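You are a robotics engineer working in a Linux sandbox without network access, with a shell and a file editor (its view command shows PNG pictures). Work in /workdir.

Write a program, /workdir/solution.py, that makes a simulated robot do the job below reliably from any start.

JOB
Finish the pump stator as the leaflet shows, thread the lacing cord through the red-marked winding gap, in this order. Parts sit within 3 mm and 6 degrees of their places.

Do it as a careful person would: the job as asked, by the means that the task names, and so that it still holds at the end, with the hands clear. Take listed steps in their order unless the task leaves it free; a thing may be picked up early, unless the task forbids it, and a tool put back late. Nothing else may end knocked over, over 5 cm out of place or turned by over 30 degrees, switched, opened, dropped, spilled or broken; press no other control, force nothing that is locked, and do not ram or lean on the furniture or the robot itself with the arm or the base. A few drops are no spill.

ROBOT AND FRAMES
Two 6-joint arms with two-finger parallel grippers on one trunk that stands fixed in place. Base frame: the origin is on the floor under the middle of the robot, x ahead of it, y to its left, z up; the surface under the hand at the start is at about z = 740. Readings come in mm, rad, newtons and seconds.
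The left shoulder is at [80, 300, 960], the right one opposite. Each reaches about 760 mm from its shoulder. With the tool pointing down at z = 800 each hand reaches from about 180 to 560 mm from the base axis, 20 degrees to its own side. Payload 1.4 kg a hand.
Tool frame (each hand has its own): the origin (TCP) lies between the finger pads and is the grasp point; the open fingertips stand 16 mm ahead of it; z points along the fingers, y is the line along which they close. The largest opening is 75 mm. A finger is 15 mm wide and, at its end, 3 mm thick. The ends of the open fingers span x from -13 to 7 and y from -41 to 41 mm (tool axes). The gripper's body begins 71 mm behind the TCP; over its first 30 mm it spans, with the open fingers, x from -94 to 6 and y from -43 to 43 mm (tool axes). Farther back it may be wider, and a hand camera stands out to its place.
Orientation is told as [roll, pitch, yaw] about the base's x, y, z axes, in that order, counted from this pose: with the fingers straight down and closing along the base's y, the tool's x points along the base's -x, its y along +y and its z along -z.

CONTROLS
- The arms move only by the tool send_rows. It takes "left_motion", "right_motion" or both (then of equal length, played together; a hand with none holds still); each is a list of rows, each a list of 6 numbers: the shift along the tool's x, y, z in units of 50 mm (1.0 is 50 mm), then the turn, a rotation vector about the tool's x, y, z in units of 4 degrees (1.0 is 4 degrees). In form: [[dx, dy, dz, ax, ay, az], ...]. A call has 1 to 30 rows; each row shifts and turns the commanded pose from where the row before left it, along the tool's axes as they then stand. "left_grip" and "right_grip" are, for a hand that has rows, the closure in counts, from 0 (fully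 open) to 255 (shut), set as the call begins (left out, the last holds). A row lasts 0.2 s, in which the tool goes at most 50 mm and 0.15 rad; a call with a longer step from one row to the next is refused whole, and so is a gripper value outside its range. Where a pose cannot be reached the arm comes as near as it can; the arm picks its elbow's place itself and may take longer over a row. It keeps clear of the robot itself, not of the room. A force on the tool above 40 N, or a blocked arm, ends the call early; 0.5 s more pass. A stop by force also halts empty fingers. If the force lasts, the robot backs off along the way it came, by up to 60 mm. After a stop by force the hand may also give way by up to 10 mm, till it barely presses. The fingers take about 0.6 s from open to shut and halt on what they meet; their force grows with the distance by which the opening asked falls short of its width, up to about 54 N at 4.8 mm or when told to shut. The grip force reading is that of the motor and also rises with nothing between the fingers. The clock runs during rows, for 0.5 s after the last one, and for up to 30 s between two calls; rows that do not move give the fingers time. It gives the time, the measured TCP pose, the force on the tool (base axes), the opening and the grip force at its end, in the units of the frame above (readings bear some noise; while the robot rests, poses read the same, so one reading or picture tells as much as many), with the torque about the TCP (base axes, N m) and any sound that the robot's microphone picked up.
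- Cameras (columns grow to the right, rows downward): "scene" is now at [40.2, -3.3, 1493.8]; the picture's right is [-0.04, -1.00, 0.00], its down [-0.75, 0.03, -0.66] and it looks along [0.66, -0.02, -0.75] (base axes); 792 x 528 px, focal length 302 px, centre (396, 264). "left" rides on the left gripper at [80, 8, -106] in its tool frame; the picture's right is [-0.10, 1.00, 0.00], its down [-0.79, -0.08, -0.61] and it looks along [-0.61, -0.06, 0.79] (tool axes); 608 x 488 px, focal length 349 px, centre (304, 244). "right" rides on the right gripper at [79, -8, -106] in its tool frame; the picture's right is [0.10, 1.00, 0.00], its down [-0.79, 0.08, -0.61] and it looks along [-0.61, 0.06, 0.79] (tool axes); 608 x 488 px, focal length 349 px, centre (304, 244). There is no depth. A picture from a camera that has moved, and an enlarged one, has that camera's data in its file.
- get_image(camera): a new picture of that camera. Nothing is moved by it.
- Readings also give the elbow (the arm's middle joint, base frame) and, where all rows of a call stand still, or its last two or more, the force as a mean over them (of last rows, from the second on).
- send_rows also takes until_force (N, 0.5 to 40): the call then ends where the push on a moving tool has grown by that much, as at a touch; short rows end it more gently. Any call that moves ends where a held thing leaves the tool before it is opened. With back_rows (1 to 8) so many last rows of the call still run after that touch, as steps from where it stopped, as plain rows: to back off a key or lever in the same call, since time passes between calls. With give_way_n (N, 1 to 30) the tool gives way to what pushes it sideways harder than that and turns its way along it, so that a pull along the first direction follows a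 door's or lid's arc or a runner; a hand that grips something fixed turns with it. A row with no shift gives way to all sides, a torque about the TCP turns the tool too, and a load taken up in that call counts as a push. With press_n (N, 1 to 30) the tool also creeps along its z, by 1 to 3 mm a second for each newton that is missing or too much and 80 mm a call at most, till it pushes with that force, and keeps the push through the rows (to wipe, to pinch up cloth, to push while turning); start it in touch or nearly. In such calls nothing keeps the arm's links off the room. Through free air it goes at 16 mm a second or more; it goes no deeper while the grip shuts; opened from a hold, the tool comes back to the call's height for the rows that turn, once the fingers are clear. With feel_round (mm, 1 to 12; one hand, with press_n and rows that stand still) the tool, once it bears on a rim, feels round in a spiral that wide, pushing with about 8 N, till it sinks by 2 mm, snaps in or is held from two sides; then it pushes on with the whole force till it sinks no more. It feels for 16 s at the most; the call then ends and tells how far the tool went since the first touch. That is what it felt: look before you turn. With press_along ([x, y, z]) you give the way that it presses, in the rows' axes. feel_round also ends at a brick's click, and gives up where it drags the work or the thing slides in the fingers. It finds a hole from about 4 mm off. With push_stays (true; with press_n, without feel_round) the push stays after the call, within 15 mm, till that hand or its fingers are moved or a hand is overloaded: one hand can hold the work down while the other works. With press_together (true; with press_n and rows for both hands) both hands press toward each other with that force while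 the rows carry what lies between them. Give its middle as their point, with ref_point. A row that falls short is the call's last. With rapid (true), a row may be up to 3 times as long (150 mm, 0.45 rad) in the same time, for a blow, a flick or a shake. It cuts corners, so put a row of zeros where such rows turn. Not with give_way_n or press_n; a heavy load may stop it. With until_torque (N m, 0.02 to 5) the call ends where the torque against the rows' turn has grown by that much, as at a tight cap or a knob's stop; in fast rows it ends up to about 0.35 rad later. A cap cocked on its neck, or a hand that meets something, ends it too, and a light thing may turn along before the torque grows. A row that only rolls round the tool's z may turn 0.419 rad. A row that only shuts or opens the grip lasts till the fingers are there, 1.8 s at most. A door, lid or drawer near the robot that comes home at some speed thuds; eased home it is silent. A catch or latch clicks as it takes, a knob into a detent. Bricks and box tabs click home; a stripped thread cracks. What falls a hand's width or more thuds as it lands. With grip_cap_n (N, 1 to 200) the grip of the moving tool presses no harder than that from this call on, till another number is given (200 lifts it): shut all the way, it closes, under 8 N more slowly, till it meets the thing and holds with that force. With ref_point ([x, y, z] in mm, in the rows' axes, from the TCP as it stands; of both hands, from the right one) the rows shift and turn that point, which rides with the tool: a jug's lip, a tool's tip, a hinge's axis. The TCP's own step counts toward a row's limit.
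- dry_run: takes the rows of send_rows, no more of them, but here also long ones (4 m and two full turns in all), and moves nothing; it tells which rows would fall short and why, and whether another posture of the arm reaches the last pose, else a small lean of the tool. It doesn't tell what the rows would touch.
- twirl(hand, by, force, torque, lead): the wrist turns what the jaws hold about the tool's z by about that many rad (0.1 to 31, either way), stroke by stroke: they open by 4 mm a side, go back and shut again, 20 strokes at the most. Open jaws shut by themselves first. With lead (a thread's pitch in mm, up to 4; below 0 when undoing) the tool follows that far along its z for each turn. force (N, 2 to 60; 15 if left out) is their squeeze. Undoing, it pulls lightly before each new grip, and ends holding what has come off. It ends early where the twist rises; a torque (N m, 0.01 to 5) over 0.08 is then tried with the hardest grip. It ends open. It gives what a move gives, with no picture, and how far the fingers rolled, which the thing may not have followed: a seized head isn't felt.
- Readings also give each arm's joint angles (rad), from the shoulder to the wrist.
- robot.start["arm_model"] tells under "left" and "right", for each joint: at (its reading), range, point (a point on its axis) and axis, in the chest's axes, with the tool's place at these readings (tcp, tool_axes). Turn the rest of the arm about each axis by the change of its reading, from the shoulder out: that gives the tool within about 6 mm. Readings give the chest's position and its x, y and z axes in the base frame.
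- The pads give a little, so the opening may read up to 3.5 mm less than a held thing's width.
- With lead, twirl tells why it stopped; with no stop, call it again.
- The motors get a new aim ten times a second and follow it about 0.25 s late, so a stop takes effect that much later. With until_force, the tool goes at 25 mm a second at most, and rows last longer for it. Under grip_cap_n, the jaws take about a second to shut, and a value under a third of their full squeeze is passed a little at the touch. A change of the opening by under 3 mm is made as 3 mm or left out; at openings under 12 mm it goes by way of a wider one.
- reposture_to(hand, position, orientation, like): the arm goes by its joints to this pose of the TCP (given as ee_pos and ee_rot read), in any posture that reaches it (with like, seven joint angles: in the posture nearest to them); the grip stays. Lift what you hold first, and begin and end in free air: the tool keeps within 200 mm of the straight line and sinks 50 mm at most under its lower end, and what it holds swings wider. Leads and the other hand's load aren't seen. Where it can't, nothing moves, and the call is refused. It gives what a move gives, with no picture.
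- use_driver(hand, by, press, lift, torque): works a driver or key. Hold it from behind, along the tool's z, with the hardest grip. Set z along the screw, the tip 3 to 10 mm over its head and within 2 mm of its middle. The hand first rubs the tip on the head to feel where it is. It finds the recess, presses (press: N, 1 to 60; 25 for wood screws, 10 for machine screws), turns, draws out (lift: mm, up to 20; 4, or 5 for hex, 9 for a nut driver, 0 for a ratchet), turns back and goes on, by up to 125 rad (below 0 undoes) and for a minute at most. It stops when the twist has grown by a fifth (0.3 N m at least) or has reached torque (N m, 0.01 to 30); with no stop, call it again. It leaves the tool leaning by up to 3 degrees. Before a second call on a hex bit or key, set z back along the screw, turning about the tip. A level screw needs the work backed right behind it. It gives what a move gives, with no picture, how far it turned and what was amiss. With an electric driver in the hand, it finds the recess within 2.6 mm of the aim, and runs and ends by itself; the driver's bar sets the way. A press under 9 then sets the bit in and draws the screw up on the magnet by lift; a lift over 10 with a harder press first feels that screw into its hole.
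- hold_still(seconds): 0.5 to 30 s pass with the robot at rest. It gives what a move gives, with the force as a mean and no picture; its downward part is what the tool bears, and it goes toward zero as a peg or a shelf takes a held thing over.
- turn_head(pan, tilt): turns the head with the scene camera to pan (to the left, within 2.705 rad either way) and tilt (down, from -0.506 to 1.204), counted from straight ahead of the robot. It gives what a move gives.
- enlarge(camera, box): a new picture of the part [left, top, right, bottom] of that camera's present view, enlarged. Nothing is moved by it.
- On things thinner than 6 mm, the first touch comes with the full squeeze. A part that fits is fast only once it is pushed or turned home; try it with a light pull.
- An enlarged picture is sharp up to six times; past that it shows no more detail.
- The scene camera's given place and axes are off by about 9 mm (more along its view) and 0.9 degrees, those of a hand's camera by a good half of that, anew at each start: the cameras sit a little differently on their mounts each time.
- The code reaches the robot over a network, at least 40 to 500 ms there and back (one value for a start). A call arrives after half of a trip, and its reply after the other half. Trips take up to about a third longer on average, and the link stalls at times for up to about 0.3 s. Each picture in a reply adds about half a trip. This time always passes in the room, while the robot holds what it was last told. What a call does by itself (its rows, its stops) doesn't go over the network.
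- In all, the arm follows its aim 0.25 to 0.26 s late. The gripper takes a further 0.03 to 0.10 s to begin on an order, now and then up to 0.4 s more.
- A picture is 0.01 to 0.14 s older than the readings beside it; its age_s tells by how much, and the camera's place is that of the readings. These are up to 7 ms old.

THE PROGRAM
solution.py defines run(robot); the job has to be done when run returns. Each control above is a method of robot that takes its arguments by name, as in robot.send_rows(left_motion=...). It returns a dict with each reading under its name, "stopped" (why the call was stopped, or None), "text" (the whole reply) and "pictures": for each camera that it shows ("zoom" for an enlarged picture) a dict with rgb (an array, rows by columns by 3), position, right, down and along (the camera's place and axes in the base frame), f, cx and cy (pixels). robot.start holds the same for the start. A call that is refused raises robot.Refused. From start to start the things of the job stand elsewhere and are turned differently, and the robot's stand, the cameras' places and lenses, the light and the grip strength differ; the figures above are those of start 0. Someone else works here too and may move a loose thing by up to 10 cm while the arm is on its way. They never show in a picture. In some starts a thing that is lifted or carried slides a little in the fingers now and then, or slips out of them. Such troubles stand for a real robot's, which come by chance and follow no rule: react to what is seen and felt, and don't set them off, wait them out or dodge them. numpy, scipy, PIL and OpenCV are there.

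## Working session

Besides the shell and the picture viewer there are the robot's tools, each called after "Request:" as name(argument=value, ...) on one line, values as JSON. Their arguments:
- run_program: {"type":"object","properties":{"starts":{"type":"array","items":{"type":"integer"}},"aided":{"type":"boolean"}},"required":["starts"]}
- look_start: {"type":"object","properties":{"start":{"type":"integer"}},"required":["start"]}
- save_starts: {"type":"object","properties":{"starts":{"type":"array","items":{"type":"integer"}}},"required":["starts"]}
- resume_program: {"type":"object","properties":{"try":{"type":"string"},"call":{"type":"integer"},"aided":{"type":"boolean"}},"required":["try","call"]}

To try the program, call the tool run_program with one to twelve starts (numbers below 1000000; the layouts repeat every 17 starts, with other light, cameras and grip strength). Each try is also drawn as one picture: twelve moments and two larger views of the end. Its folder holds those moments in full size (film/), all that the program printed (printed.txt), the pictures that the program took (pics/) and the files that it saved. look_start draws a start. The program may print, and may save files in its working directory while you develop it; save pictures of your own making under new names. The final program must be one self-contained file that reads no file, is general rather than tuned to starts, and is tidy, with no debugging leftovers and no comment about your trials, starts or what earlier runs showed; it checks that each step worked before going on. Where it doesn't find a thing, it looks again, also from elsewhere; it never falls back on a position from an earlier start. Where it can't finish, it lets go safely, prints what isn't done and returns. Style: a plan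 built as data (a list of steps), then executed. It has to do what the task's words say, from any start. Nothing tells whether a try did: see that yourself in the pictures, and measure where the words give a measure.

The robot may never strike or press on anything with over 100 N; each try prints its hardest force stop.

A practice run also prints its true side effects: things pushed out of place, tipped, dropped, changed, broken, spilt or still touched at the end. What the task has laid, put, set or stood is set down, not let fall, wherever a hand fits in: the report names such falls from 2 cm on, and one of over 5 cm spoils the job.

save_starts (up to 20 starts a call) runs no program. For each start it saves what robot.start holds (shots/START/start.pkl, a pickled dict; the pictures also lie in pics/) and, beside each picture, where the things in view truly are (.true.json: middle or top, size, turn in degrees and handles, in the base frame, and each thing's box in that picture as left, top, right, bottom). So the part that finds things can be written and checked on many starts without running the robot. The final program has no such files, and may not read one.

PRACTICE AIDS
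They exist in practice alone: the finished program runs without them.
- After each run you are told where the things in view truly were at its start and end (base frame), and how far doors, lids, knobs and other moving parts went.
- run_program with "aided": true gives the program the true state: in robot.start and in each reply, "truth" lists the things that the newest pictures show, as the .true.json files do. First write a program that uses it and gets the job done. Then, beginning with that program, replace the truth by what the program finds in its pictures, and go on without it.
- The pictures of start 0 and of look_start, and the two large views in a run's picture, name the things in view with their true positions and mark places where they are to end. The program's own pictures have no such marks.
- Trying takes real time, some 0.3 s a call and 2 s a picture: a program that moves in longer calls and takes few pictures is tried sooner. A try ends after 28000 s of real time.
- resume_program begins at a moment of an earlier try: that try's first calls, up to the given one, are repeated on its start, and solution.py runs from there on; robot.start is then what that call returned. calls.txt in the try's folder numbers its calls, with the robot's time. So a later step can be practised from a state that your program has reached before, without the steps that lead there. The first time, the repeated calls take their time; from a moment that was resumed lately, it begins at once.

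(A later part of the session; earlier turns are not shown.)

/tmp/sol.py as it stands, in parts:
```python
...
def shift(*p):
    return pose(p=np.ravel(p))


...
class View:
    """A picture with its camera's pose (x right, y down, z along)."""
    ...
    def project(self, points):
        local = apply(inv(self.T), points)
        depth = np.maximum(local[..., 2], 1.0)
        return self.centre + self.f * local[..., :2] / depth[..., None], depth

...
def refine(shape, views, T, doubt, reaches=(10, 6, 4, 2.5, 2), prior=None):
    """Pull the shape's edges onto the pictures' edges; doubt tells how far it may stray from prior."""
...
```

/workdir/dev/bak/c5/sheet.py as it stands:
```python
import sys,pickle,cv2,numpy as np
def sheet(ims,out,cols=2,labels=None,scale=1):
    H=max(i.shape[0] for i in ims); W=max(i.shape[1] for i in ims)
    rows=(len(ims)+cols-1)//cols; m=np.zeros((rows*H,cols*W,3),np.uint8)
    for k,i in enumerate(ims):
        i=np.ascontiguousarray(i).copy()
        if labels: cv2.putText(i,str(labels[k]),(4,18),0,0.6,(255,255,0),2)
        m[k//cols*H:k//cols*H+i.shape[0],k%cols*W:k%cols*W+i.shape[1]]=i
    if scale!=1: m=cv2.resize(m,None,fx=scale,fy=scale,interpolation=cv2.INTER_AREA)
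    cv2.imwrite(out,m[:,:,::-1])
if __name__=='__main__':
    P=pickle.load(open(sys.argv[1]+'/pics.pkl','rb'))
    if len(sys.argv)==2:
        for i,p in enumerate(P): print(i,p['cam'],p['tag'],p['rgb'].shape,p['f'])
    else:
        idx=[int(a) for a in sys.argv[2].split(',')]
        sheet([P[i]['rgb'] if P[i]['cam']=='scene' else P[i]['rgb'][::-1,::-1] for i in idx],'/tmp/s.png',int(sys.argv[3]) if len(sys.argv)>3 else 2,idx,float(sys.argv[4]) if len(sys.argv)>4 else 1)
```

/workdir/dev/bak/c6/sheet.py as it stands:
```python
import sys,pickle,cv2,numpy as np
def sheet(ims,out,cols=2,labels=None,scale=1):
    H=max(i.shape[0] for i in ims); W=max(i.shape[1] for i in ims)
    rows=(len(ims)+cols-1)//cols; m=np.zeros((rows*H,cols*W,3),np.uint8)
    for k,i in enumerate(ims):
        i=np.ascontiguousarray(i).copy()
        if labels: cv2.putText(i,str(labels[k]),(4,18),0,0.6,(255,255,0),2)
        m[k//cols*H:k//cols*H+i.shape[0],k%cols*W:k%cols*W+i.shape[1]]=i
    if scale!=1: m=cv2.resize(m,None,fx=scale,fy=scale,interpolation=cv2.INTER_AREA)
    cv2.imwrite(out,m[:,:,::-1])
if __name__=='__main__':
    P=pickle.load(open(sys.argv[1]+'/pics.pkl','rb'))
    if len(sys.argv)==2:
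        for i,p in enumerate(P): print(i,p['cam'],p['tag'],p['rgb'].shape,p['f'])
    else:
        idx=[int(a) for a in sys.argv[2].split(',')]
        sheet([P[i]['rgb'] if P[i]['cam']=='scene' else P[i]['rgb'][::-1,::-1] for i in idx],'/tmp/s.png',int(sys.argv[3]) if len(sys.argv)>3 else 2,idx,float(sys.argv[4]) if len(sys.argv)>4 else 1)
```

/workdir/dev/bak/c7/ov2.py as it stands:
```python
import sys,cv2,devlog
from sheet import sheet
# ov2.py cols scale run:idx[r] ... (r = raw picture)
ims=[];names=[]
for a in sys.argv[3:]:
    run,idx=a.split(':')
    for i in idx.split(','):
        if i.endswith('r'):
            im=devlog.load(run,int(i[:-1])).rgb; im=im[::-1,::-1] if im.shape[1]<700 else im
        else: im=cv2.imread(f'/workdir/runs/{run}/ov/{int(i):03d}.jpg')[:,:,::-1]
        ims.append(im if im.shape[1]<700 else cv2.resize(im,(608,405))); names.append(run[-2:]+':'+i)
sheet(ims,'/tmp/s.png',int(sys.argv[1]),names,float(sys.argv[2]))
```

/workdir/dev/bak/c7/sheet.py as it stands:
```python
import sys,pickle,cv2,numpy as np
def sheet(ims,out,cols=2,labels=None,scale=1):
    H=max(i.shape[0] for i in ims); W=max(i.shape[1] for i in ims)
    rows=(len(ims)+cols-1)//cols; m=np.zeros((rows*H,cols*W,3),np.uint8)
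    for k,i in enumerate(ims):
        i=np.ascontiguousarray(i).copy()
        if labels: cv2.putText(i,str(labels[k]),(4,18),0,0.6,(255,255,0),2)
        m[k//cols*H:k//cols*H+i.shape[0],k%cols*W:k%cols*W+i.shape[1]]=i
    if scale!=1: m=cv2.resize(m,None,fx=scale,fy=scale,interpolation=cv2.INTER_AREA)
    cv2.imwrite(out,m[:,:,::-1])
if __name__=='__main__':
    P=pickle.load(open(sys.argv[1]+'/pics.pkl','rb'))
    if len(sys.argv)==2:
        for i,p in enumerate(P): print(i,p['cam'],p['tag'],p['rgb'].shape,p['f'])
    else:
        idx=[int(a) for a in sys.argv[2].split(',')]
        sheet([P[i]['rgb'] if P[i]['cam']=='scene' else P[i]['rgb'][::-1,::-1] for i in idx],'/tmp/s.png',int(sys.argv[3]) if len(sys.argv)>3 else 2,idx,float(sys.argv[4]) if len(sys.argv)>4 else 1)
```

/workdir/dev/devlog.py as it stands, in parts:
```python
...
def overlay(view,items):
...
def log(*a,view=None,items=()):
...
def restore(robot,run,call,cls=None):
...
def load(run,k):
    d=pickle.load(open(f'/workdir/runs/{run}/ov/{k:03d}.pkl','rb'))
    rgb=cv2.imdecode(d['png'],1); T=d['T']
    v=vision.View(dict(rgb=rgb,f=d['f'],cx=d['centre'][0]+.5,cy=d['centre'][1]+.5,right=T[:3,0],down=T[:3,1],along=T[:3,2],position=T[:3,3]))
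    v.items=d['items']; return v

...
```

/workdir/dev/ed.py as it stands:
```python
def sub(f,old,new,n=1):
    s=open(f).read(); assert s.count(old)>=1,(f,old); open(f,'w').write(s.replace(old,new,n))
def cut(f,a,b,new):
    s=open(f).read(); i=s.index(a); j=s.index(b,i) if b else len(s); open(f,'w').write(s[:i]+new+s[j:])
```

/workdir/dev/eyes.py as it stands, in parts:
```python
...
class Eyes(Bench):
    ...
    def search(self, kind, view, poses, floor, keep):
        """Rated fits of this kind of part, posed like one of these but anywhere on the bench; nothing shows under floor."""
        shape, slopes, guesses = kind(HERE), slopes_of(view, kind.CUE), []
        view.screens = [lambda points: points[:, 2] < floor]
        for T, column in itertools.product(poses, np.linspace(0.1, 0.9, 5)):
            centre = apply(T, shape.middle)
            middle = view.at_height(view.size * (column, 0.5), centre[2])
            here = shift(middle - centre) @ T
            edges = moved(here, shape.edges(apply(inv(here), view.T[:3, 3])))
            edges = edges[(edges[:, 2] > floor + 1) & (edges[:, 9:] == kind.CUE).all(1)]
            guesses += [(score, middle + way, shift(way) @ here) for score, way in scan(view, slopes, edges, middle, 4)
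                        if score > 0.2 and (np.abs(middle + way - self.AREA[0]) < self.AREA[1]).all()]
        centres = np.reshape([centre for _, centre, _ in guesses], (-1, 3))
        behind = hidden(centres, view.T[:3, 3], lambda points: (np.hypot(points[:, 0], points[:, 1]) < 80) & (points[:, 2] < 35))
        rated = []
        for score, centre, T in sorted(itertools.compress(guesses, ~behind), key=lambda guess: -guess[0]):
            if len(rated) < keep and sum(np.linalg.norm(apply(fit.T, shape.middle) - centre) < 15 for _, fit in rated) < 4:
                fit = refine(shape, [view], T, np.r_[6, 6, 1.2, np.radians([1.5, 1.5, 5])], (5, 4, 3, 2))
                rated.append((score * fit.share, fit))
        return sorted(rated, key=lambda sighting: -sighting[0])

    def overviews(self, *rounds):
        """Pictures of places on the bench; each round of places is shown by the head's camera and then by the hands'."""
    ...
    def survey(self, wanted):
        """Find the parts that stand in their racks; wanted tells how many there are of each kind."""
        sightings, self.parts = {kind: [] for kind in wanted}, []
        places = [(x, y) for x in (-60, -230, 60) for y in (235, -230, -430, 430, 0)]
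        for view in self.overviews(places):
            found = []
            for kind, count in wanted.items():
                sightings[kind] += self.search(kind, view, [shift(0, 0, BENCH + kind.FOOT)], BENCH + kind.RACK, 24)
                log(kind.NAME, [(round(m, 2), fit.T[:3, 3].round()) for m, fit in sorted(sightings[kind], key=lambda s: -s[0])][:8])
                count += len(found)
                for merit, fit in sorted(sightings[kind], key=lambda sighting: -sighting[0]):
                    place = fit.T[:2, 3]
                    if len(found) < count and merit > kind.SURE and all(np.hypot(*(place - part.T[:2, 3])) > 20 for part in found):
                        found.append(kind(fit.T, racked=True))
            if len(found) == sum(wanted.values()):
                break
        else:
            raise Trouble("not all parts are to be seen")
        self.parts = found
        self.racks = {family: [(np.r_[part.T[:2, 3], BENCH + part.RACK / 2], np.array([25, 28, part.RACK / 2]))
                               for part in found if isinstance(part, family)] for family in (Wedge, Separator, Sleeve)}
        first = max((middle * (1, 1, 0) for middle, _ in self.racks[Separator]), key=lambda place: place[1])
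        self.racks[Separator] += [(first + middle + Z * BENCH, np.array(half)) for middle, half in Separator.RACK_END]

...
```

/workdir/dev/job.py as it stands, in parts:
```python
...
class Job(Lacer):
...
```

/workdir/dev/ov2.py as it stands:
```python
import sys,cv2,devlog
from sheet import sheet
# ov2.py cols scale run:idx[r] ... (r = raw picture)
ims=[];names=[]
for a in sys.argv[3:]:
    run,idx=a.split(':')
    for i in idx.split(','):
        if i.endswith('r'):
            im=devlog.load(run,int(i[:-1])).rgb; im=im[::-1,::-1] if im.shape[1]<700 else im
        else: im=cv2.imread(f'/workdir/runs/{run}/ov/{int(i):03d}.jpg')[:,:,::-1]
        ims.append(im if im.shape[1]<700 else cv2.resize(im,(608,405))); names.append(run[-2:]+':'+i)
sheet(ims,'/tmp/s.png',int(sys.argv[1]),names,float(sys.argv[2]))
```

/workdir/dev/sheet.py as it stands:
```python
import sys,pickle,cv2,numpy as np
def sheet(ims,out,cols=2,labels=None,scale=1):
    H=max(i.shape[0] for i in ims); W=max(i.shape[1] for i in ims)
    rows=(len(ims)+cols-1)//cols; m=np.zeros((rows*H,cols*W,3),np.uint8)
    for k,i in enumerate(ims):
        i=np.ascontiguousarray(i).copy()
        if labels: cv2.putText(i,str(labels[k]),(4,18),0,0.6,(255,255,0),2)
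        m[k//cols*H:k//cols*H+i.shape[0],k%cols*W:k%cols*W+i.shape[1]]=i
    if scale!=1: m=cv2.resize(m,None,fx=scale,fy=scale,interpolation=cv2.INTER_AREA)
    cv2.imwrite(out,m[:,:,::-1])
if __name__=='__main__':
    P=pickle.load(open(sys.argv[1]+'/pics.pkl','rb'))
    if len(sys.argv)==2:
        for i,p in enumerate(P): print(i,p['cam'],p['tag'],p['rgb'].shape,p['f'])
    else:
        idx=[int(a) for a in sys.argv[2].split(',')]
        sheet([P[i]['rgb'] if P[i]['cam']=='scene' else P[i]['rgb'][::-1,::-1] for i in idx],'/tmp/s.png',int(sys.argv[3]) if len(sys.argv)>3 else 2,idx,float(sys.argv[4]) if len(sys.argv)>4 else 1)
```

View /tmp/s.png

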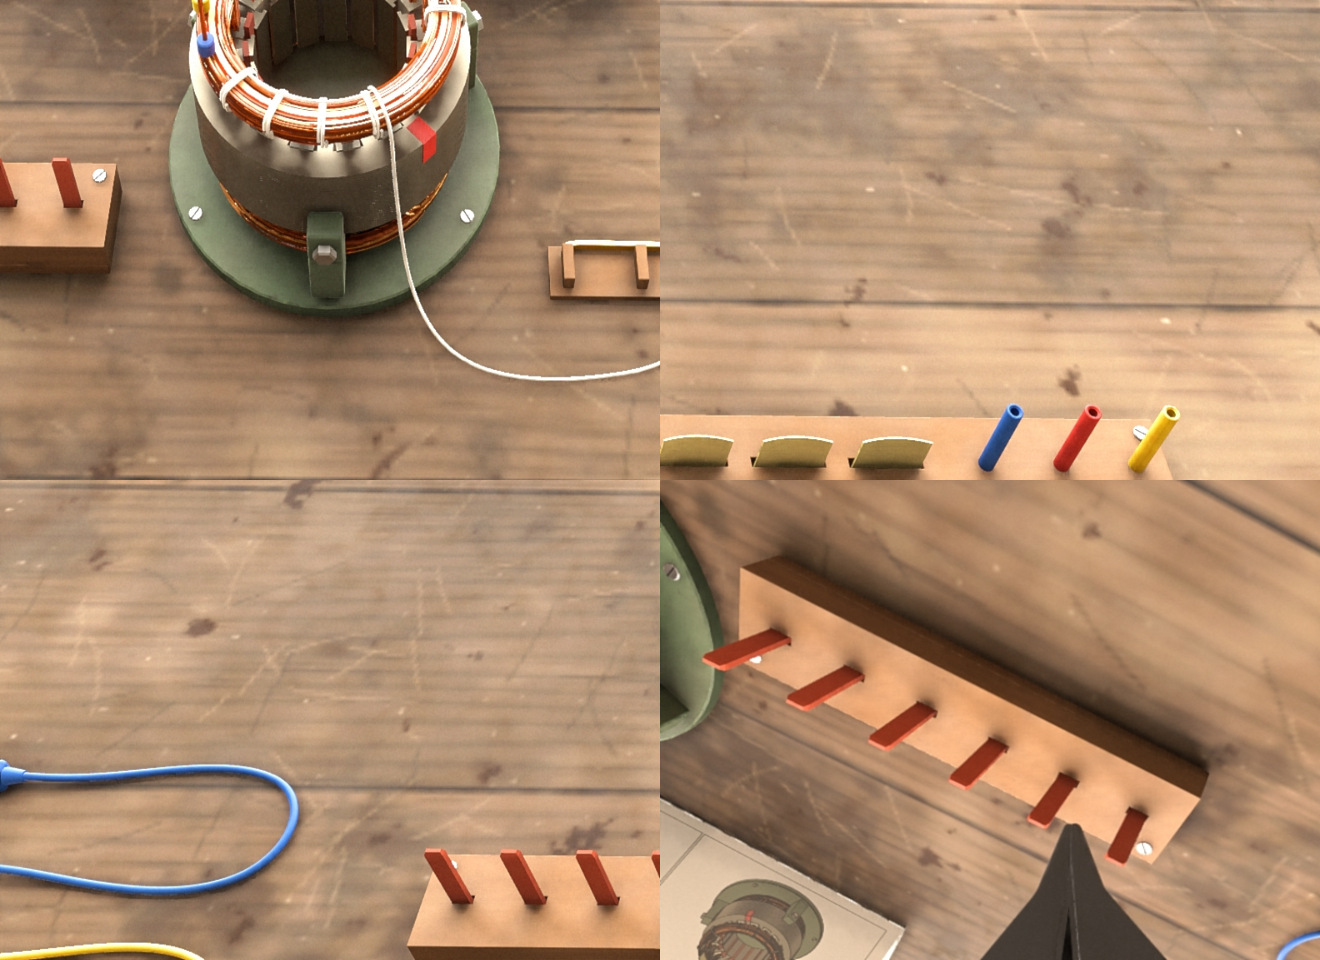

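```bash
cd /workdir/dev; cat > /tmp/ys.py <<'E'
import devlog; devlog.STATE['offline']=True
from job import *
import json,glob,sys
R='025_start52'
b=devlog.restore(None,R,26,Job)
def V(f):
    j=json.load(open(f[:-4]+'.json')); j['rgb']=cv2.imread(f)[:,:,::-1].copy(); return View(j,b.head)
P=f'/workdir/runs/{R}/pics/'
for n in ('042',):
    v=V(P+n+'_zoom.png'); k=YellowSleeve
    r=b.search(k,v,[shift(0,0,BENCH+k.FOOT)],BENCH+k.RACK,24)
    for m,f in r[:5]: print(round(m,2),round(f.share,2),f.count,f.T[:3,3],f.T[:3,2])
    s=k(HERE)
    f=refine(s,[v],shift(-68,-464,-75),np.r_[6,6,1.2,np.radians([1.5,1.5,5])],(8,5,4,3,2)); print(f.share,f.T[:3,3])
    im=devlog.overlay(v,[(s,r[0][1].T)]); im2=devlog.overlay(v,[(s,f.T)])
    c=v.project(np.array([-68,-464,-55.]))[0].astype(int)
    crop=lambda im:cv2.resize(im[c[1]-70:c[1]+70,c[0]-80:c[0]+80],None,fx=4,fy=4)
    cv2.imwrite('/tmp/s.png',np.hstack([crop(im),crop(im2)])[:,:,::-1])
E
./py /tmp/ys.py
```

```text
0.25 0.38 49 [ -73.61 -458.29  -74.99] [-0. -0.  1.]
0.18 0.32 42 [ -76.72 -455.15  -75.02] [-0. -0.  1.]
0.08 0.29 38 [ -75.47 -393.78  -74.98] [ 0. -0.  1.]
0.07 0.28 36 [ -67.13 -381.41  -74.93] [ 0. -0.  1.]
0.07 0.27 35 [ -66.94 -381.56  -74.95] [0. 0. 1.]
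0.5846153846153846 [ -68.34 -463.68  -75.11]
```

View /tmp/s.png

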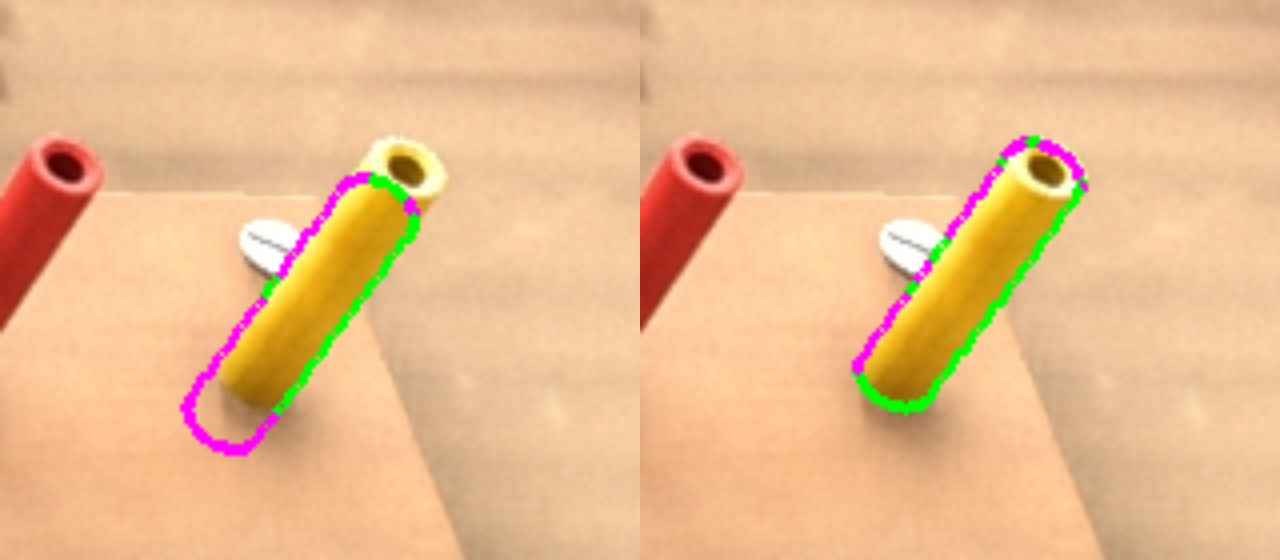

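```bash
cd /workdir/dev; cat > /tmp/e.py <<'E'
from ed import *
sub('eyes.py','edges[:, 2] > floor + 1)','edges[:, 2] > floor - 0.5)')
sub('eyes.py','''        for view in self.overviews(places):
            found = []
''','''        for number, view in enumerate(self.overviews(places)):
            found, strictness = [], 1 if number < len(places) else 0.7
''')
sub('eyes.py','''                    if len(found) < count and merit > kind.SURE and all(np.hypot(*(place - part.T[:2, 3])) > 20 for part in found):
''','''                    free = all(np.hypot(*(place - part.T[:2, 3])) > 20 for part in found)
                    if free and len(found) < count and merit > kind.SURE * strictness:
''')
E
./py /tmp/e.py; cat > /tmp/ys.py <<'E'
import devlog; devlog.STATE['offline']=True
from job import *
import json,glob,sys,re
for R in sys.argv[1:]:
    L=open(f'/workdir/runs/{R}/log.txt').read(); m=re.search(r'CHECKPOINT (\d+) step 4',L)
    if not m: continue
    b=devlog.restore(None,R,int(m[1]),Job)
    def V(f):
        j=json.load(open(f[:-4]+'.json')); j['rgb']=cv2.imread(f)[:,:,::-1].copy(); return View(j,b.head)
    fs=[f for f in sorted(glob.glob(f'/workdir/runs/{R}/pics/*_zoom.png')) if cv2.imread(f).shape[1]==792][1:] if 0 else None
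    fs=[]
    for f in sorted(glob.glob(f'/workdir/runs/{R}/pics/0[0-7]*_zoom.png')):
        if int(f[-12:-9])>int(m[1]) and cv2.imread(f).shape[1]==792: fs.append(f)
    out=[]
    for k,n in Job.KIT.items():
        r=sorted(sum([b.search(k,V(f),[shift(0,0,BENCH+k.FOOT)],BENCH+k.RACK,24) for f in fs[:3]],[]),key=lambda s:-s[0]); seen=[]
        for mm,f in r:
            if all(np.linalg.norm(f.T[:3,3]-p)>20 for _,p in seen): seen.append((mm,f.T[:3,3]))
        out.append(f"{k.NAME[:3]} {seen[n-1][0]:.2f}/{seen[n][0] if len(seen)>n else 0:.2f}"+(f" {seen[0][1][:2].round()}" if n==1 else ''))
    print(R,*out)
E
./py /tmp/ys.py 025_start{51,52,54,55,57,58,67} $(cd /workdir/runs; ls -d 023_* 024_* | head -8)
```

```text
025_start51 blu 0.75/0.12 [ -68. -391.] yel 0.68/0.15 [ -67. -465.] red 0.78/0.32 [ -68. -428.] pha 0.43/0.18 slo 0.60/0.57
025_start52 blu 0.71/0.09 [ -69. -390.] yel 0.35/0.11 [ -68. -464.] red 0.71/0.30 [ -68. -427.] pha 0.38/0.18 slo 0.59/0.59
025_start54 blu 0.76/0.14 [ -69. -390.] yel 0.61/0.15 [ -68. -464.] red 0.80/0.30 [ -68. -427.] pha 0.43/0.17 slo 0.63/0.61
025_start55 blu 0.74/0.07 [ -69. -389.] yel 0.61/0.11 [ -69. -463.] red 0.75/0.30 [ -69. -426.] pha 0.35/0.18 slo 0.61/0.60
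025_start57 blu 0.75/0.11 [ -68. -391.] yel 0.71/0.09 [ -68. -465.] red 0.79/0.27 [ -68. -428.] pha 0.40/0.16 slo 0.65/0.57
025_start58 blu 0.75/0.09 [ -68. -391.] yel 0.70/0.12 [ -68. -465.] red 0.78/0.27 [ -68. -428.] pha 0.40/0.14 slo 0.59/0.42
025_start67 blu 0.76/0.09 [ -68. -391.] yel 0.58/0.07 [ -67. -465.] red 0.76/0.28 [ -67. -428.] pha 0.37/0.20 slo 0.63/0.62
023_start20 blu 0.78/0.15 [ -69. -391.] yel 0.58/0.14 [ -68. -465.] red 0.80/0.30 [ -68. -428.] pha 0.46/0.18 slo 0.62/0.62
023_start23 blu 0.77/0.12 [ -68. -391.] yel 0.68/0.13 [ -67. -466.] red 0.77/0.31 [ -67. -429.] pha 0.46/0.15 slo 0.63/0.61
023_start27 blu 0.76/0.13 [ -68. -391.] yel 0.56/0.12 [ -67. -465.] red 0.79/0.27 [ -67. -428.] pha 0.46/0.19 slo 0.63/0.63
023_start33 blu 0.69/0.09 [ -68. -391.] yel 0.67/0.07 [ -68. -465.] red 0.78/0.28 [ -68. -428.] pha 0.36/0.15 slo 0.63/0.58
024_start34 blu 0.68/0.10 [ -67. -391.] yel 0.49/0.15 [ -67. -465.] red 0.72/0.33 [ -67. -428.] pha 0.41/0.19 slo 0.59/0.57
024_start35 blu 0.70/0.08 [ -69. -390.] yel 0.46/0.11 [ -68. -464.] red 0.77/0.32 [ -68. -427.] pha 0.36/0.17 slo 0.60/0.60
024_start36 blu 0.72/0.10 [ -68. -391.] yel 0.57/0.12 [ -68. -465.] red 0.76/0.29 [ -68. -428.] pha 0.37/0.18 slo 0.60/0.60
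024_start41 blu 0.77/0.08 [ -68. -391.] yel 0.65/0.11 [ -68. -465.] red 0.77/0.27 [ -68. -428.] pha 0.49/0.13 slo 0.61/0.35
```

```bash
cd /workdir/dev; awk '/===== 6/{f=1} /===== 7/{exit} f' /workdir/runs/025_start57/log.txt | grep -v "route\|vantage\|settle\|^ *$\|^  \(File\|  \)" | sed -n 8,75p | cut -c1-170
```

```text
  388 c119 t266 chain 3.38 [('left', 64)] 33.00 
  400 c120 t273 CHECKPOINT 120 approach 
  401 c121 t273 stator left 0.83 215 [ 1.3  -0.28  0.13 -0.23 -0.05  0.16] [ov42]
  401 c121 t273 held slot wedge 0.97 110 [-3.24 -0.41 -0.21 -0.17  2.14 -0.25] [ov43]
  401 c121 t273   lead 30.75 [5.18 0.54 0.  ] lag [ 1.82 -1.41 -1.99] [-2.62  1.42 -0.49] 
  404 c122 t276   lead 16.99 [1.92 1.   0.  ] lag [ 1.39 -0.96 -2.27] [ 0.31 -0.86  0.86] 
  406 c123 t277   lead 7.71 [-0.65  0.75  0.  ] lag [ 0.15 -0.58 -1.46] [-0.36  0.2   0.41] 
  407 c124 t278   lead 6.39 [-1.46  0.98  0.  ] lag [-0.81 -0.05 -3.99] [-0.35  0.19  1.05] 
  409 c125 t279   lead 1.53 [-0.29  0.17  0.  ] lag [-0.72 -0.18 -2.33] [ 0.71 -0.76  1.1 ] 
  411 c126 t280   lead -1.13 [ 0.68 -0.11  0.  ] lag [-0.12 -0.28 -1.22] [ 1.53 -0.79  0.54] 
  412 c127 t280 stator left 0.71 260 [-0.57 -1.78  0.13 -0.03 -0.   -0.03] [ov44]
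  412 c127 t280 held slot wedge 0.80 90 [-3.51 -0.46  0.18 -0.22  2.26 -0.17] [ov45]
  412 c127 t280   lead 6.13 [ 0.33 -1.7   0.  ] lag [-0.12 -0.28 -1.22] [ 1.53 -0.79  0.54] 
  416 c128 t282   lead 4.65 [ 0.32 -0.65  0.  ] lag [ 0.1  -0.29 -2.73] [-0.73  0.81  0.59] 
  418 c129 t284   lead 1.66 [ 0.03 -0.72  0.  ] lag [ 0.11 -0.69 -2.23] [-2.55  1.88  0.16] 
  421 c130 t285   lead 0.32 [ 0.26 -0.32  0.  ] lag [ 0.21 -0.71 -2.56] [-0.7   1.23  0.62] 
  422 c131 t285 stator left 0.66 268 [-0.38 -0.18  0.23 -0.02  0.01 -0.03] [ov46]
  422 c131 t285 held slot wedge 0.88 99 [-3.51 -0.33  0.19 -0.08  2.24 -0.18] [ov47]
  422 c131 t285 AT 4.12 [0.02 0.62 0.  ] 
  422 c131 t285 CHECKPOINT 131 mouth 
  422 c131 t285   lead 12.12 [-0.02 -0.62  0.  ] lag [ 0.21 -0.71 -2.57] [-0.7   1.23  0.62] 
  425 c132 t287   lead 9.27 [-0.86  0.12  0.  ] lag [-0.47 -0.39 -2.7 ] [-0.98  0.79  0.71] 
  428 c133 t288   lead 5.50 [-0.09 -0.37  0.  ] lag [-0.42 -0.73 -1.95] [ 0.39 -0.42  0.79] 
  430 c134 t289   lead 3.65 [-0.54  0.06  0.  ] lag [-0.74 -0.57 -2.84] [-0.39  0.44  0.7 ] 
  432 c135 t290   lead 0.60 [-0.54 -0.19  0.  ] lag [-0.94 -0.76 -2.27] [0.49 0.06 0.96] 
  434 c136 t290 stator left 0.57 147 [-0.52 -0.3   0.1  -0.05 -0.14  0.14] [ov48]
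  434 c136 t290 held slot wedge 0.90 72 [-0.35 -0.66  0.23 -0.34  0.11 -0.14] [ov49]
  434 c136 t290 ENTRY False -7.42 [3.72 1.76 0.  ] 
  439 c138 t294 stator left 0.72 253 [ 1.04  0.39 -0.09  0.03  0.01 -0.1 ] [ov50]
  439 c138 t294 held slot wedge 0.81 91 [-2.48 -0.55 -0.13 -0.32  1.65 -0.23] [ov51]
  439 c138 t294   lead 6.59 [ 0.44 -1.72  0.  ] lag [-0.23 -1.59  5.31] [-0.52  0.76 -0.85] 
  442 c139 t295   lead 6.52 [0.22 0.28 0.  ] lag [-0.02 -0.79  2.09] [-0.1   0.54  0.13] 
  443 c140 t297   lead 5.34 [0.18 0.13 0.  ] lag [ 0.11 -0.84  0.01] [ 0.67 -0.46  0.76] 
  445 c141 t298   lead 3.11 [-0.5  -0.09  0.  ] lag [-0.26 -1.09 -0.41] [ 1.94 -1.15  1.08] 
  447 c142 t299   lead 1.74 [-0.82  0.53  0.  ] lag [-0.73 -0.54 -1.53] [ 1.07 -0.88  0.75] 
  449 c143 t300   lead -0.60 [ 0.43 -0.03  0.  ] lag [-0.13 -0.74 -0.95] [ 2.14 -1.56  0.62] 
  450 c144 t300 stator left 0.69 255 [-0.24 -0.11 -0.02  0.03  0.05 -0.07] [ov52]
  450 c144 t300 held slot wedge 0.79 89 [-3.28 -0.41  0.2  -0.16  2.09 -0.22] [ov53]
  450 c144 t300   lead 6.76 [0.98 0.15 0.  ] lag [-0.13 -0.74 -0.95] [ 2.14 -1.56  0.62] 
  453 c145 t302   lead 4.80 [0.42 0.   0.  ] lag [ 0.08 -0.87 -1.97] [ 0.01 -0.17  0.7 ] 
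  455 c146 t303   lead 3.99 [-0.48  0.23  0.  ] lag [-0.33 -0.79 -3.65] [-0.26 -0.04  0.97] 
  457 c147 t304   lead 1.77 [-0.64  0.57  0.  ] lag [-0.82 -0.25 -3.92] [-0.31 -0.15  1.19] 
  458 c148 t306   lead -0.39 [0.41 0.12 0.  ] lag [-0.33 -0.31 -3.55] [ 0.34 -0.41  0.96] 
  460 c149 t306 stator left 0.66 262 [-0.54  0.26  0.03 -0.17 -0.13  0.04] [ov54]
  460 c149 t306 held slot wedge 0.87 97 [-3.42 -0.38  0.18 -0.15  2.18 -0.17] [ov55]
  460 c149 t306 AT 3.54 [ 0.03 -0.47  0.  ] 
  460 c149 t306 CHECKPOINT 149 mouth 
  460 c149 t306   lead 11.54 [-0.03  0.47  0.  ] lag [-0.33 -0.3  -3.55] [ 0.34 -0.41  0.96] 
  462 c150 t307   lead 9.63 [-1.01  0.62  0.  ] lag [-1.    0.05 -4.6 ] [ 0.03 -0.12  1.18] 
  464 c151 t308   lead 6.41 [-0.53  0.71  0.  ] lag [-1.2   0.51 -4.4 ] [0.05 0.01 0.79] 
  465 c152 t310   lead 5.21 [-1.25 -0.2   0.  ] lag [-1.97  0.09 -6.16] [ 0.69 -0.54  1.15] 
  467 c153 t311   lead 2.00 [-0.58  0.07  0.  ] lag [-1.99  0.37 -5.54] [0.33 0.45 1.5 ] 
  469 c154 t312   lead 0.02 [-0.49 -0.22  0.  ] lag [-2.22  0.08 -5.56] [-0.87  0.62  0.79] 
  471 c155 t312 stator left 0.56 134 [-0.23 -0.22 -0.08  0.07 -0.    0.15] [ov56]
  471 c155 t312 held slot wedge 0.85 68 [-0.27 -0.66  0.22 -0.33  0.06 -0.16] [ov57]
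  471 c155 t312 ENTRY False -7.78 [3.29 1.73 0.  ] 
  481 c157 t315 stator left 0.67 268 [ 1.09  0.34  0.04  0.11  0.1  -0.12] [ov58]
  481 c157 t315 held slot wedge 0.89 99 [-1.95 -0.55 -0.04 -0.29  1.27 -0.23] [ov59]
  481 c157 t315   lead 2.41 [ 1.86 -2.91  0.  ] lag [-0.59 -1.45  5.81] [-0.56  0.54 -1.33] 
  484 c158 t318   lead 4.09 [ 0.59 -1.53  0.  ] lag [-0.43 -1.98  1.74] [-2.    1.69 -0.66] 
  486 c159 t320   lead 5.36 [-0.45  0.23  0.  ] lag [-0.82 -1.28 -2.01] [-2.53  1.94 -0.65] 
  487 c160 t321   lead 3.19 [-0.43  1.    0.  ] lag [-0.97 -0.55 -2.52] [ 0.24 -0.02  0.62] 
  489 c161 t322   lead 0.89 [-0.09  0.62  0.  ] lag [-0.93 -0.26 -2.71] [-0.89  0.4   0.22] 
  490 c162 t322 stator left 0.64 222 [-0.92 -0.31 -0.07 -0.17 -0.14 -0.05] [ov60]
  490 c162 t322 held slot wedge 0.76 84 [-1.43 -0.71  0.16 -0.49  0.88 -0.08] [ov61]
  490 c162 t322   lead 8.16 [-1.54  0.16  0.  ] lag [-0.93 -0.25 -2.71] [-0.89  0.4   0.22] 
  492 c163 t324   lead 5.54 [-1.07  0.66  0.  ] lag [-1.18  0.24 -3.07] [-0.18  0.04  0.38] 
  494 c164 t325   lead 0.98 [ 0.94 -0.7   0.  ] lag [-0.04 -0.61 -1.29] [ 1.68 -1.64  0.34] 
```

```bash
cd /workdir/dev; ./py ov2.py 3 0.9 025_start57:43,47,47r,48,49,49r; awk '/===== 6/{f=1} /===== 7/{exit} f' /workdir/runs/025_start57/log.txt | grep  "held\|watched\|ENTRY\|AT\|wide\|closed\|chain\|TROUBLE\|RELEASE\|SEATED" | sed -n '1,5p;19,62p' | cut -c1-150
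```

```text
  365 c109 t243 chain 3.34 [('left', 5)] 33.00 
  384 c117 t264 closed 7.80 [ 0.18  0.03 -0.4  -0.07  0.34 -0.31] [-0.46 -0.21  0.77] 
  388 c119 t266 held slot wedge 0.97 110 [-3.39 -0.59  0.21 -0.24  2.31 -0.61] [ov41]
  388 c119 t266 chain 3.38 [('left', 64)] 33.00 
  401 c121 t273 held slot wedge 0.97 110 [-3.24 -0.41 -0.21 -0.17  2.14 -0.25] [ov43]
  495 c165 t325 held slot wedge 0.87 97 [-3.48 -0.33  0.18 -0.09  2.24 -0.27] [ov63]
  495 c165 t325 AT 4.77 [-2.89 -1.44  0.  ] 
  499 c167 t327 held slot wedge 0.91 102 [-3.31 -0.43  0.18 -0.19  2.12 -0.18] [ov65]
  499 c167 t327 AT 5.56 [-1.13 -2.07  0.  ] 
  503 c169 t329 held slot wedge 0.82 93 [-3.37 -0.32  0.22 -0.05  2.15 -0.24] [ov67]
  503 c169 t329 AT 5.68 [-0.08 -0.69  0.  ] 
  515 c176 t337 held slot wedge 0.88 70 [-0.36 -0.64  0.21 -0.3   0.11 -0.16] [ov69]
  515 c176 t337 ENTRY False -7.31 [3.32 1.58 0.  ] 
  523 c178 t340 held slot wedge 0.84 94 [-2.05 -0.49  0.09 -0.2   1.31 -0.3 ] [ov71]
  533 c184 t348 held slot wedge 0.82 91 [-2.45 -0.44  0.18 -0.17  1.55 -0.23] [ov73]
  540 c188 t352 held slot wedge 0.92 103 [-3.32 -0.37  0.18 -0.13  2.13 -0.22] [ov75]
  540 c188 t352 AT 3.88 [-0.34 -0.39  0.  ] 
  550 c194 t359 held slot wedge 0.88 70 [-0.23 -0.65  0.24 -0.31  0.03 -0.17] [ov77]
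  550 c194 t359 ENTRY False -8.22 [3.65 1.62 0.  ] 
  559 c196 t362 held slot wedge 0.82 91 [-1.7  -0.42  0.02 -0.15  1.07 -0.26] [ov79]
  566 c200 t368 held slot wedge 0.80 88 [-0.93 -0.67  0.21 -0.41  0.52 -0.15] [ov81]
  579 c206 t374 held slot wedge 0.87 98 [-3.07 -0.38  0.2  -0.11  1.94 -0.26] [ov83]
  579 c206 t374 AT 0.85 [-2.48 -1.99  0.  ] 
  582 c208 t376 held slot wedge 0.88 98 [-3.53 -0.37  0.19 -0.14  2.27 -0.21] [ov85]
  582 c208 t376 AT 0.87 [-2.54 -1.26  0.  ] 
  586 c210 t379 held slot wedge 0.86 96 [-3.36 -0.36  0.17 -0.12  2.14 -0.18] [ov87]
  586 c210 t379 AT 2.15 [-0.39 -0.89  0.  ] 
  593 c214 t383 held slot wedge 0.84 67 [-0.18 -0.69  0.21 -0.36  0.01 -0.16] [ov89]
  593 c214 t383 ENTRY False -7.27 [3.91 1.7  0.  ] 
  603 c216 t386 held slot wedge 0.81 91 [-2.33 -0.51 -0.41 -0.27  1.56 -0.24] [ov91]
  611 c221 t393 held slot wedge 0.77 87 [-2.86 -0.43  0.23 -0.16  1.8  -0.21] [ov93]
  621 c226 t399 held slot wedge 0.85 95 [-3.41 -0.38  0.19 -0.15  2.19 -0.21] [ov95]
  621 c226 t399 AT 3.32 [-0.31 -0.14  0.  ] 
  633 c231 t404 held slot wedge 0.88 70 [-0.41 -0.61  0.25 -0.29  0.14 -0.14] [ov97]
  633 c231 t404 ENTRY False -7.62 [3.44 1.74 0.  ] 
  638 c233 t407 TROUBLE the slot wedge would not go in Traceback (most recent call last):
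    elif self.insert(chain, seat):
  643 c234 t411 chain 3.36 [('left', 64)] 33.00 
  648 c236 t413 held slot wedge 1.00 112 [-2.62 -0.38  0.06 -0.13  1.73 -0.33] [ov100]
  658 c241 t419 held slot wedge 0.81 90 [-2.87 -0.41  0.19 -0.19  1.85 -0.19] [ov102]
  665 c245 t423 held slot wedge 0.86 96 [-3.16 -0.31  0.12 -0.08  2.05 -0.24] [ov104]
  665 c245 t423 AT 5.24 [-0.23 -0.15  0.  ] 
  675 c251 t430 held slot wedge 0.82 66 [-0.45 -0.57  0.19 -0.3   0.18 -0.1 ] [ov106]
  675 c251 t430 ENTRY False -8.11 [2.95 1.45 0.  ] 
  681 c253 t433 held slot wedge 0.86 96 [-1.65 -0.45 -0.03 -0.19  1.08 -0.25] [ov108]
  691 c258 t439 held slot wedge 0.81 90 [-2.08 -0.62  0.16 -0.46  1.33 -0.03] [ov110]
  698 c262 t443 held slot wedge 0.86 96 [-3.29 -0.33  0.17 -0.11  2.13 -0.24] [ov112]
  698 c262 t443 AT 4.31 [-0.89 -1.01  0.  ] 
  703 c264 t445 held slot wedge 0.88 98 [-3.29 -0.28  0.17 -0.06  2.13 -0.2 ] [ov114]
```

View /tmp/s.png

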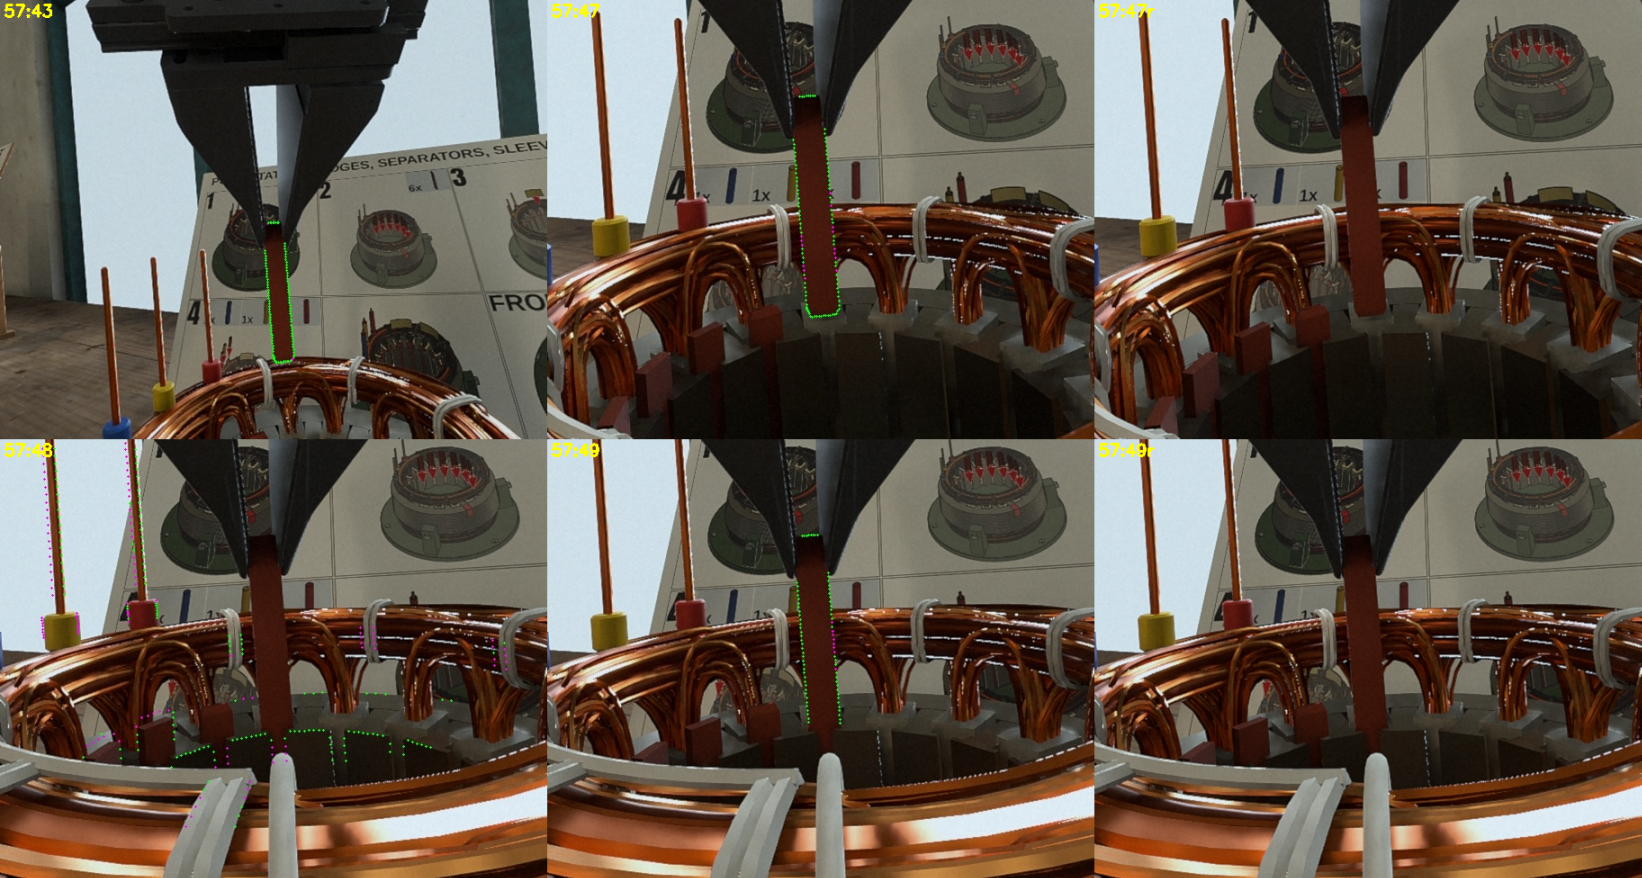

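```bash
cd /workdir/dev; for r in 51 52 54 55 57 58 67; do echo == $r; grep "=====\|held\|watched\|ENTRY\|AT \|lead " /workdir/runs/025_start$r/log.txt | python3 -c "
import sys,re
last={};step=0;n=0
for l in sys.stdin:
    w=l.split()
    if '=====' in l: step=w[4]; n=0; continue
    k=w[3]; body=re.sub(r'\s+',' ',' '.join(w[4:]))
    if k=='AT': last['pre']=last.get('held'); last['w']=None
    if k=='ENTRY' and 'False' in l:
        n+=1
        if n<3: print(step,w[1],'AT',last['AT'],'| F',last['lead'].split('] [')[-1],'|',body,'\n     pre',last['pre'][-62:],'\n     post',last['held'][-62:],'\n     W',last.get('w'))
    if k=='watched': last['w']=body
    last[k]=body
"; done
```

```text
== 51
15 c580 AT 2.38 [-0.13 0.29 0. ] | F 2.59 1.07 3.81] | False -1.47 [0.47 0.86 0. ] 
     pre low sleeve 0.99 78 [ 0.6 -0.18 -0.57 -0.22 -0.46 -0. ] [ov294] 
     post low sleeve 0.99 78 [ 0.6 -0.14 -0.59 -0.13 -0.43 0.02] [ov298] 
     W 0.99 66 [-0.5 -0.74 -0.16 -0.79 0.52 -0.04] [ov300]
18 c732 AT 0.04 [-2.45 2.45 2.76] | F -3.47 -1.98 0.01] | False -7.53 [ 3.33 -3.33 4.09] 
     pre cing bodkin 0.68 34 [ 0.08 0.14 -0.01 0.14 -0.09 0.02] [ov408] 
     post cing bodkin 0.74 35 [ 0.2 0.54 -0.02 0.47 -0.22 -0.05] [ov412] 
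     W 0.15 13 [ 1.65 1.97 -1.02 0.15 -0.28 0.04] [ov414]
== 52
8 c460 AT 3.34 [ 0.1 -0.43 0. ] | F  3. -1.39 0.7 ] | False -7.64 [ 3.21 -1.31 0. ] 
     pre slot wedge 0.88 99 [-0.84 0.02 0.16 -0.03 0.7 -0.09] [ov78] 
     post slot wedge 0.82 68 [ 0.4 0. 0.17 -0.01 -0.22 -0.04] [ov80] 
     W None
10 c548 AT 4.82 [-0.54 -0.02 0. ] | F  2.65 -1.43 0.63] | False -8.89 [ 2.17 -4.01 0. ] 
     pre slot wedge 0.86 96 [-1.99 0.2 -0.05 0.25 1.37 -0.13] [ov116] 
     post ot wedge 0.88 63 [ 0.06 -0.07 -0.07 -0.01 -0.06 -0.05] [ov118] 
     W None
10 c565 AT 4.32 [ 0.64 -0.07 0. ] | F  0.56 -0.48 1.13] | False -7.87 [ 1.76 -2.66 0. ] 
     pre slot wedge 0.91 100 [-1.84 0.13 -0.04 0.16 1.27 -0.1 ] [ov124] 
     post slot wedge 0.88 70 [-0.27 0. -0.05 0.05 0.16 -0.02] [ov126] 
     W None
13 c791 AT 1.55 [-0.09 -0.57 0. ] | F -1.41 -1.15 1.76] | False -0.24 [2.58 2.47 0. ] 
     pre e separator 0.31 34 [-0.5 -0.37 -0.27 -0.27 0.41 0.27] [ov282] 
     post e separator 0.47 51 [-0.67 -0.42 -0.2 -0.27 0.66 0.03] [ov286] 
     W 0.98 61 [ 1.65 0.79 -1.09 0.65 -1. 0.37] [ov288]
13 c819 AT 3.31 [-0.6 0.62 0. ] | F -0.28 0.55 2.28] | False -0.27 [3.59 2.89 0. ] 
     pre e separator 0.44 48 [-0.39 -0.11 0.03 -0.04 0.28 0.19] [ov303] 
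     post  separator 0.52 39 [-0.78 -0.26 -0.01 -0.18 0.77 0.16] [ov307] 
     W 1.00 37 [ 1.46 0.62 -0.69 0.35 -0.7 0.13] [ov309]
15 c1039 AT 1.92 [0.2 0.24 0. ] | F 1.72 0.69 4.01] | False 0.00 [1.01 0.66 0. ] 
     pre low sleeve 0.95 72 [ 1.35 -0.46 0.31 -0.26 -0.76 0.23] [ov483] 
     post low sleeve 0.80 61 [ 1.34 -0.53 0.33 -0.39 -0.76 0.2 ] [ov487] 
     W 0.64 42 [-0.06 -0.84 0.8 -0.85 0.52 0.03] [ov489]
== 54
8 c213 AT -1.10 [-0.04 -0.36 0. ] | F  0.47 -0.31 1.65] | False -1.03 [ 2.63 -0.9 0. ] 
     pre slot wedge 0.85 84 [-0.63 0.02 0.42 0.05 0.32 -0.03] [ov87] 
     post slot wedge 0.85 82 [-0.13 -0.01 0.45 0.04 0. -0.05] [ov89] 
     W None
8 c238 AT -1.15 [0.44 0.31 0. ] | F  2.68 -1.92 2.5 ] | False -1.22 [ 3.81 -3.26 0. ] 
     pre slot wedge 0.82 80 [-0.45 -0.04 0.46 -0.01 0.23 -0.04] [ov103] 
     post lot wedge 0.78 73 [ 0.34 -0.17 0.49 -0.14 -0.28 -0.04] [ov105] 
     W None
== 55
8 c167 AT 2.81 [0.25 0.94 0. ] | F  1.84 -0.25 0.58] | False -8.15 [ 4. -1.15 0. ] 
     pre slot wedge 0.83 94 [-1.7 -0.3 -0.33 -0.12 1.15 -0.16] [ov67] 
     post slot wedge 0.84 70 [-0.56 -0.37 -0.32 -0.2 0.36 -0.07] [ov69] 
     W None
8 c188 AT 4.76 [-0.36 -0.66 0. ] | F -0.24 -0.46 1.06] | False -8.44 [ 3.77 -0.73 0. ] 
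     pre slot wedge 0.85 96 [-1.64 -0.32 -0.32 -0.17 1.13 -0.15] [ov79] 
     post slot wedge 0.81 66 [-0.61 -0.37 -0.31 -0.19 0.38 -0.07] [ov81] 
     W None
9 c326 AT 4.42 [-0.92 0.1 0. ] | F -2.98 1.15 -0.04] | False -7.53 [ 3.77 -2.6 0. ] 
     pre lot wedge 0.91 104 [-1.55 -0.26 0.31 -0.16 1.06 -0.15] [ov169] 
     post slot wedge 0.85 70 [ 0.11 -0.36 0.33 -0.22 -0.1 -0.09] [ov171] 
     W None
== 57
6 c136 AT 4.12 [0.02 0.62 0. ] | F 0.49 0.06 0.96] | False -7.42 [3.72 1.76 0. ] 
     pre slot wedge 0.88 99 [-3.51 -0.33 0.19 -0.08 2.24 -0.18] [ov47] 
     post slot wedge 0.90 72 [-0.35 -0.66 0.23 -0.34 0.11 -0.14] [ov49] 
     W None
6 c155 AT 3.54 [ 0.03 -0.47 0. ] | F -0.87 0.62 0.79] | False -7.78 [3.29 1.73 0. ] 
     pre slot wedge 0.87 97 [-3.42 -0.38 0.18 -0.15 2.18 -0.17] [ov55] 
     post slot wedge 0.85 68 [-0.27 -0.66 0.22 -0.33 0.06 -0.16] [ov57] 
     W None
8 c567 AT 4.36 [ 0.69 -0.43 0. ] | F 0.59 0.13 0.87] | False -8.13 [ 3.45 -1.45 0. ] 
     pre slot wedge 0.85 92 [-0.39 0.01 0.26 0.17 0.24 -0.24] [ov267] 
     post slot wedge 0.82 64 [ 0.23 -0.06 0.25 0.11 -0.23 -0.19] [ov269] 
     W None
8 c587 AT 2.91 [0.07 0.56 0. ] | F  0.46 -0.54 1.38] | False -7.87 [ 3.31 -0.9 0. ] 
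     pre slot wedge 0.86 93 [-0.4 -0.07 0.26 0.1 0.27 -0.27] [ov277] 
     post slot wedge 0.82 64 [ 0.43 -0.13 0.26 0.02 -0.34 -0.18] [ov279] 
     W None
9 c653 AT 4.94 [-0.22 0.56 0. ] | F  0.85 -0.36 1.16] | False -6.93 [ 2.42 -1.9 0. ] 
     pre slot wedge 0.89 96 [-1.4 -0.28 0.71 -0.11 0.87 -0.16] [ov313] 
     post lot wedge 0.81 65 [-0.04 -0.44 0.73 -0.24 -0.07 -0.12] [ov315] 
     W None
9 c670 AT 5.22 [0.76 0.42 0. ] | F  1.13 -0.46 0.87] | False -7.03 [ 2.32 -2.04 0. ] 
     pre slot wedge 0.80 86 [-1.29 -0.3 0.69 -0.13 0.82 -0.19] [ov321] 
     post slot wedge 0.85 67 [ 0.29 -0.5 0.73 -0.3 -0.28 -0.16] [ov323] 
     W None
14 c1000 AT 3.84 [-0.58 0.08 0. ] | F 2.12 2.29 3.55] | False -1.11 [1.09 0.31 0. ] 
     pre red sleeve 0.68 50 [ 1.27 -0.1 -0.25 0.04 -0.43 0.13] [ov522] 
     post ed sleeve 0.67 49 [ 1.24 -0.13 -0.23 -0.03 -0.42 0.11] [ov526] 
     W 0.73 49 [-0.78 -0.73 -0.18 -0.37 0.49 0.05] [ov528]
14 c1036 AT 3.95 [-0.26 -0.3 0. ] | F 1.41 0.99 4.26] | False -1.36 [0.43 0.84 0. ] 
     pre red sleeve 0.70 51 [ 1.3 -0.11 -0.26 0. -0.46 0.1 ] [ov559] 
     post red sleeve 0.68 50 [ 1.37 -0.16 -0.26 -0.08 -0.5 0.09] [ov563] 
     W 0.67 44 [-0.72 -0.68 -0.18 -0.74 0.82 0.03] [ov565]
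15 c1142 AT 4.13 [0.16 0.32 0. ] | F 1.29 0.6 3.89] | False -0.92 [0.7 0.52 0. ] 
     pre ellow sleeve 0.99 72 [ 1.22 -0.05 -0.3 0.02 -0.6 0.09] [ov644] 
     post low sleeve 0.99 72 [ 1.17 -0.05 -0.31 0.05 -0.56 0.11] [ov648] 
     W 0.80 51 [-0.14 -0.57 0.42 -0.64 0.32 0.08] [ov650]
15 c1174 AT 1.64 [-0.04 -0.67 0. ] | F  1.39 -0.25 4.5 ] | False -0.87 [0.93 0.65 0. ] 
     pre yellow sleeve 0.96 70 [ 0.58 -0.1 -0.17 0. -0.38 0.12] [ov673] 
     post low sleeve 0.97 71 [ 1.25 -0.03 -0.37 0.07 -0.56 0.09] [ov677] 
     W 0.78 50 [-0.04 -0.25 0.3 -0.86 0.41 0.02] [ov679]
== 58
== 67
16 c516 AT 4.74 [-0.01 0.49 0. ] | F -1.07 0.04 5.68] | False -0.16 [1.16 0.24 0. ] 
     pre lue sleeve 1.00 85 [ 0.69 0.05 -0.32 0.01 -0.57 -0.03] [ov262] 
     post blue sleeve 1.00 85 [ 0.7 0. -0.33 -0.07 -0.6 -0.05] [ov266] 
     W 1.00 67 [-0.78 0.15 0.62 -0.02 -0.48 0.1 ] [ov268]
```

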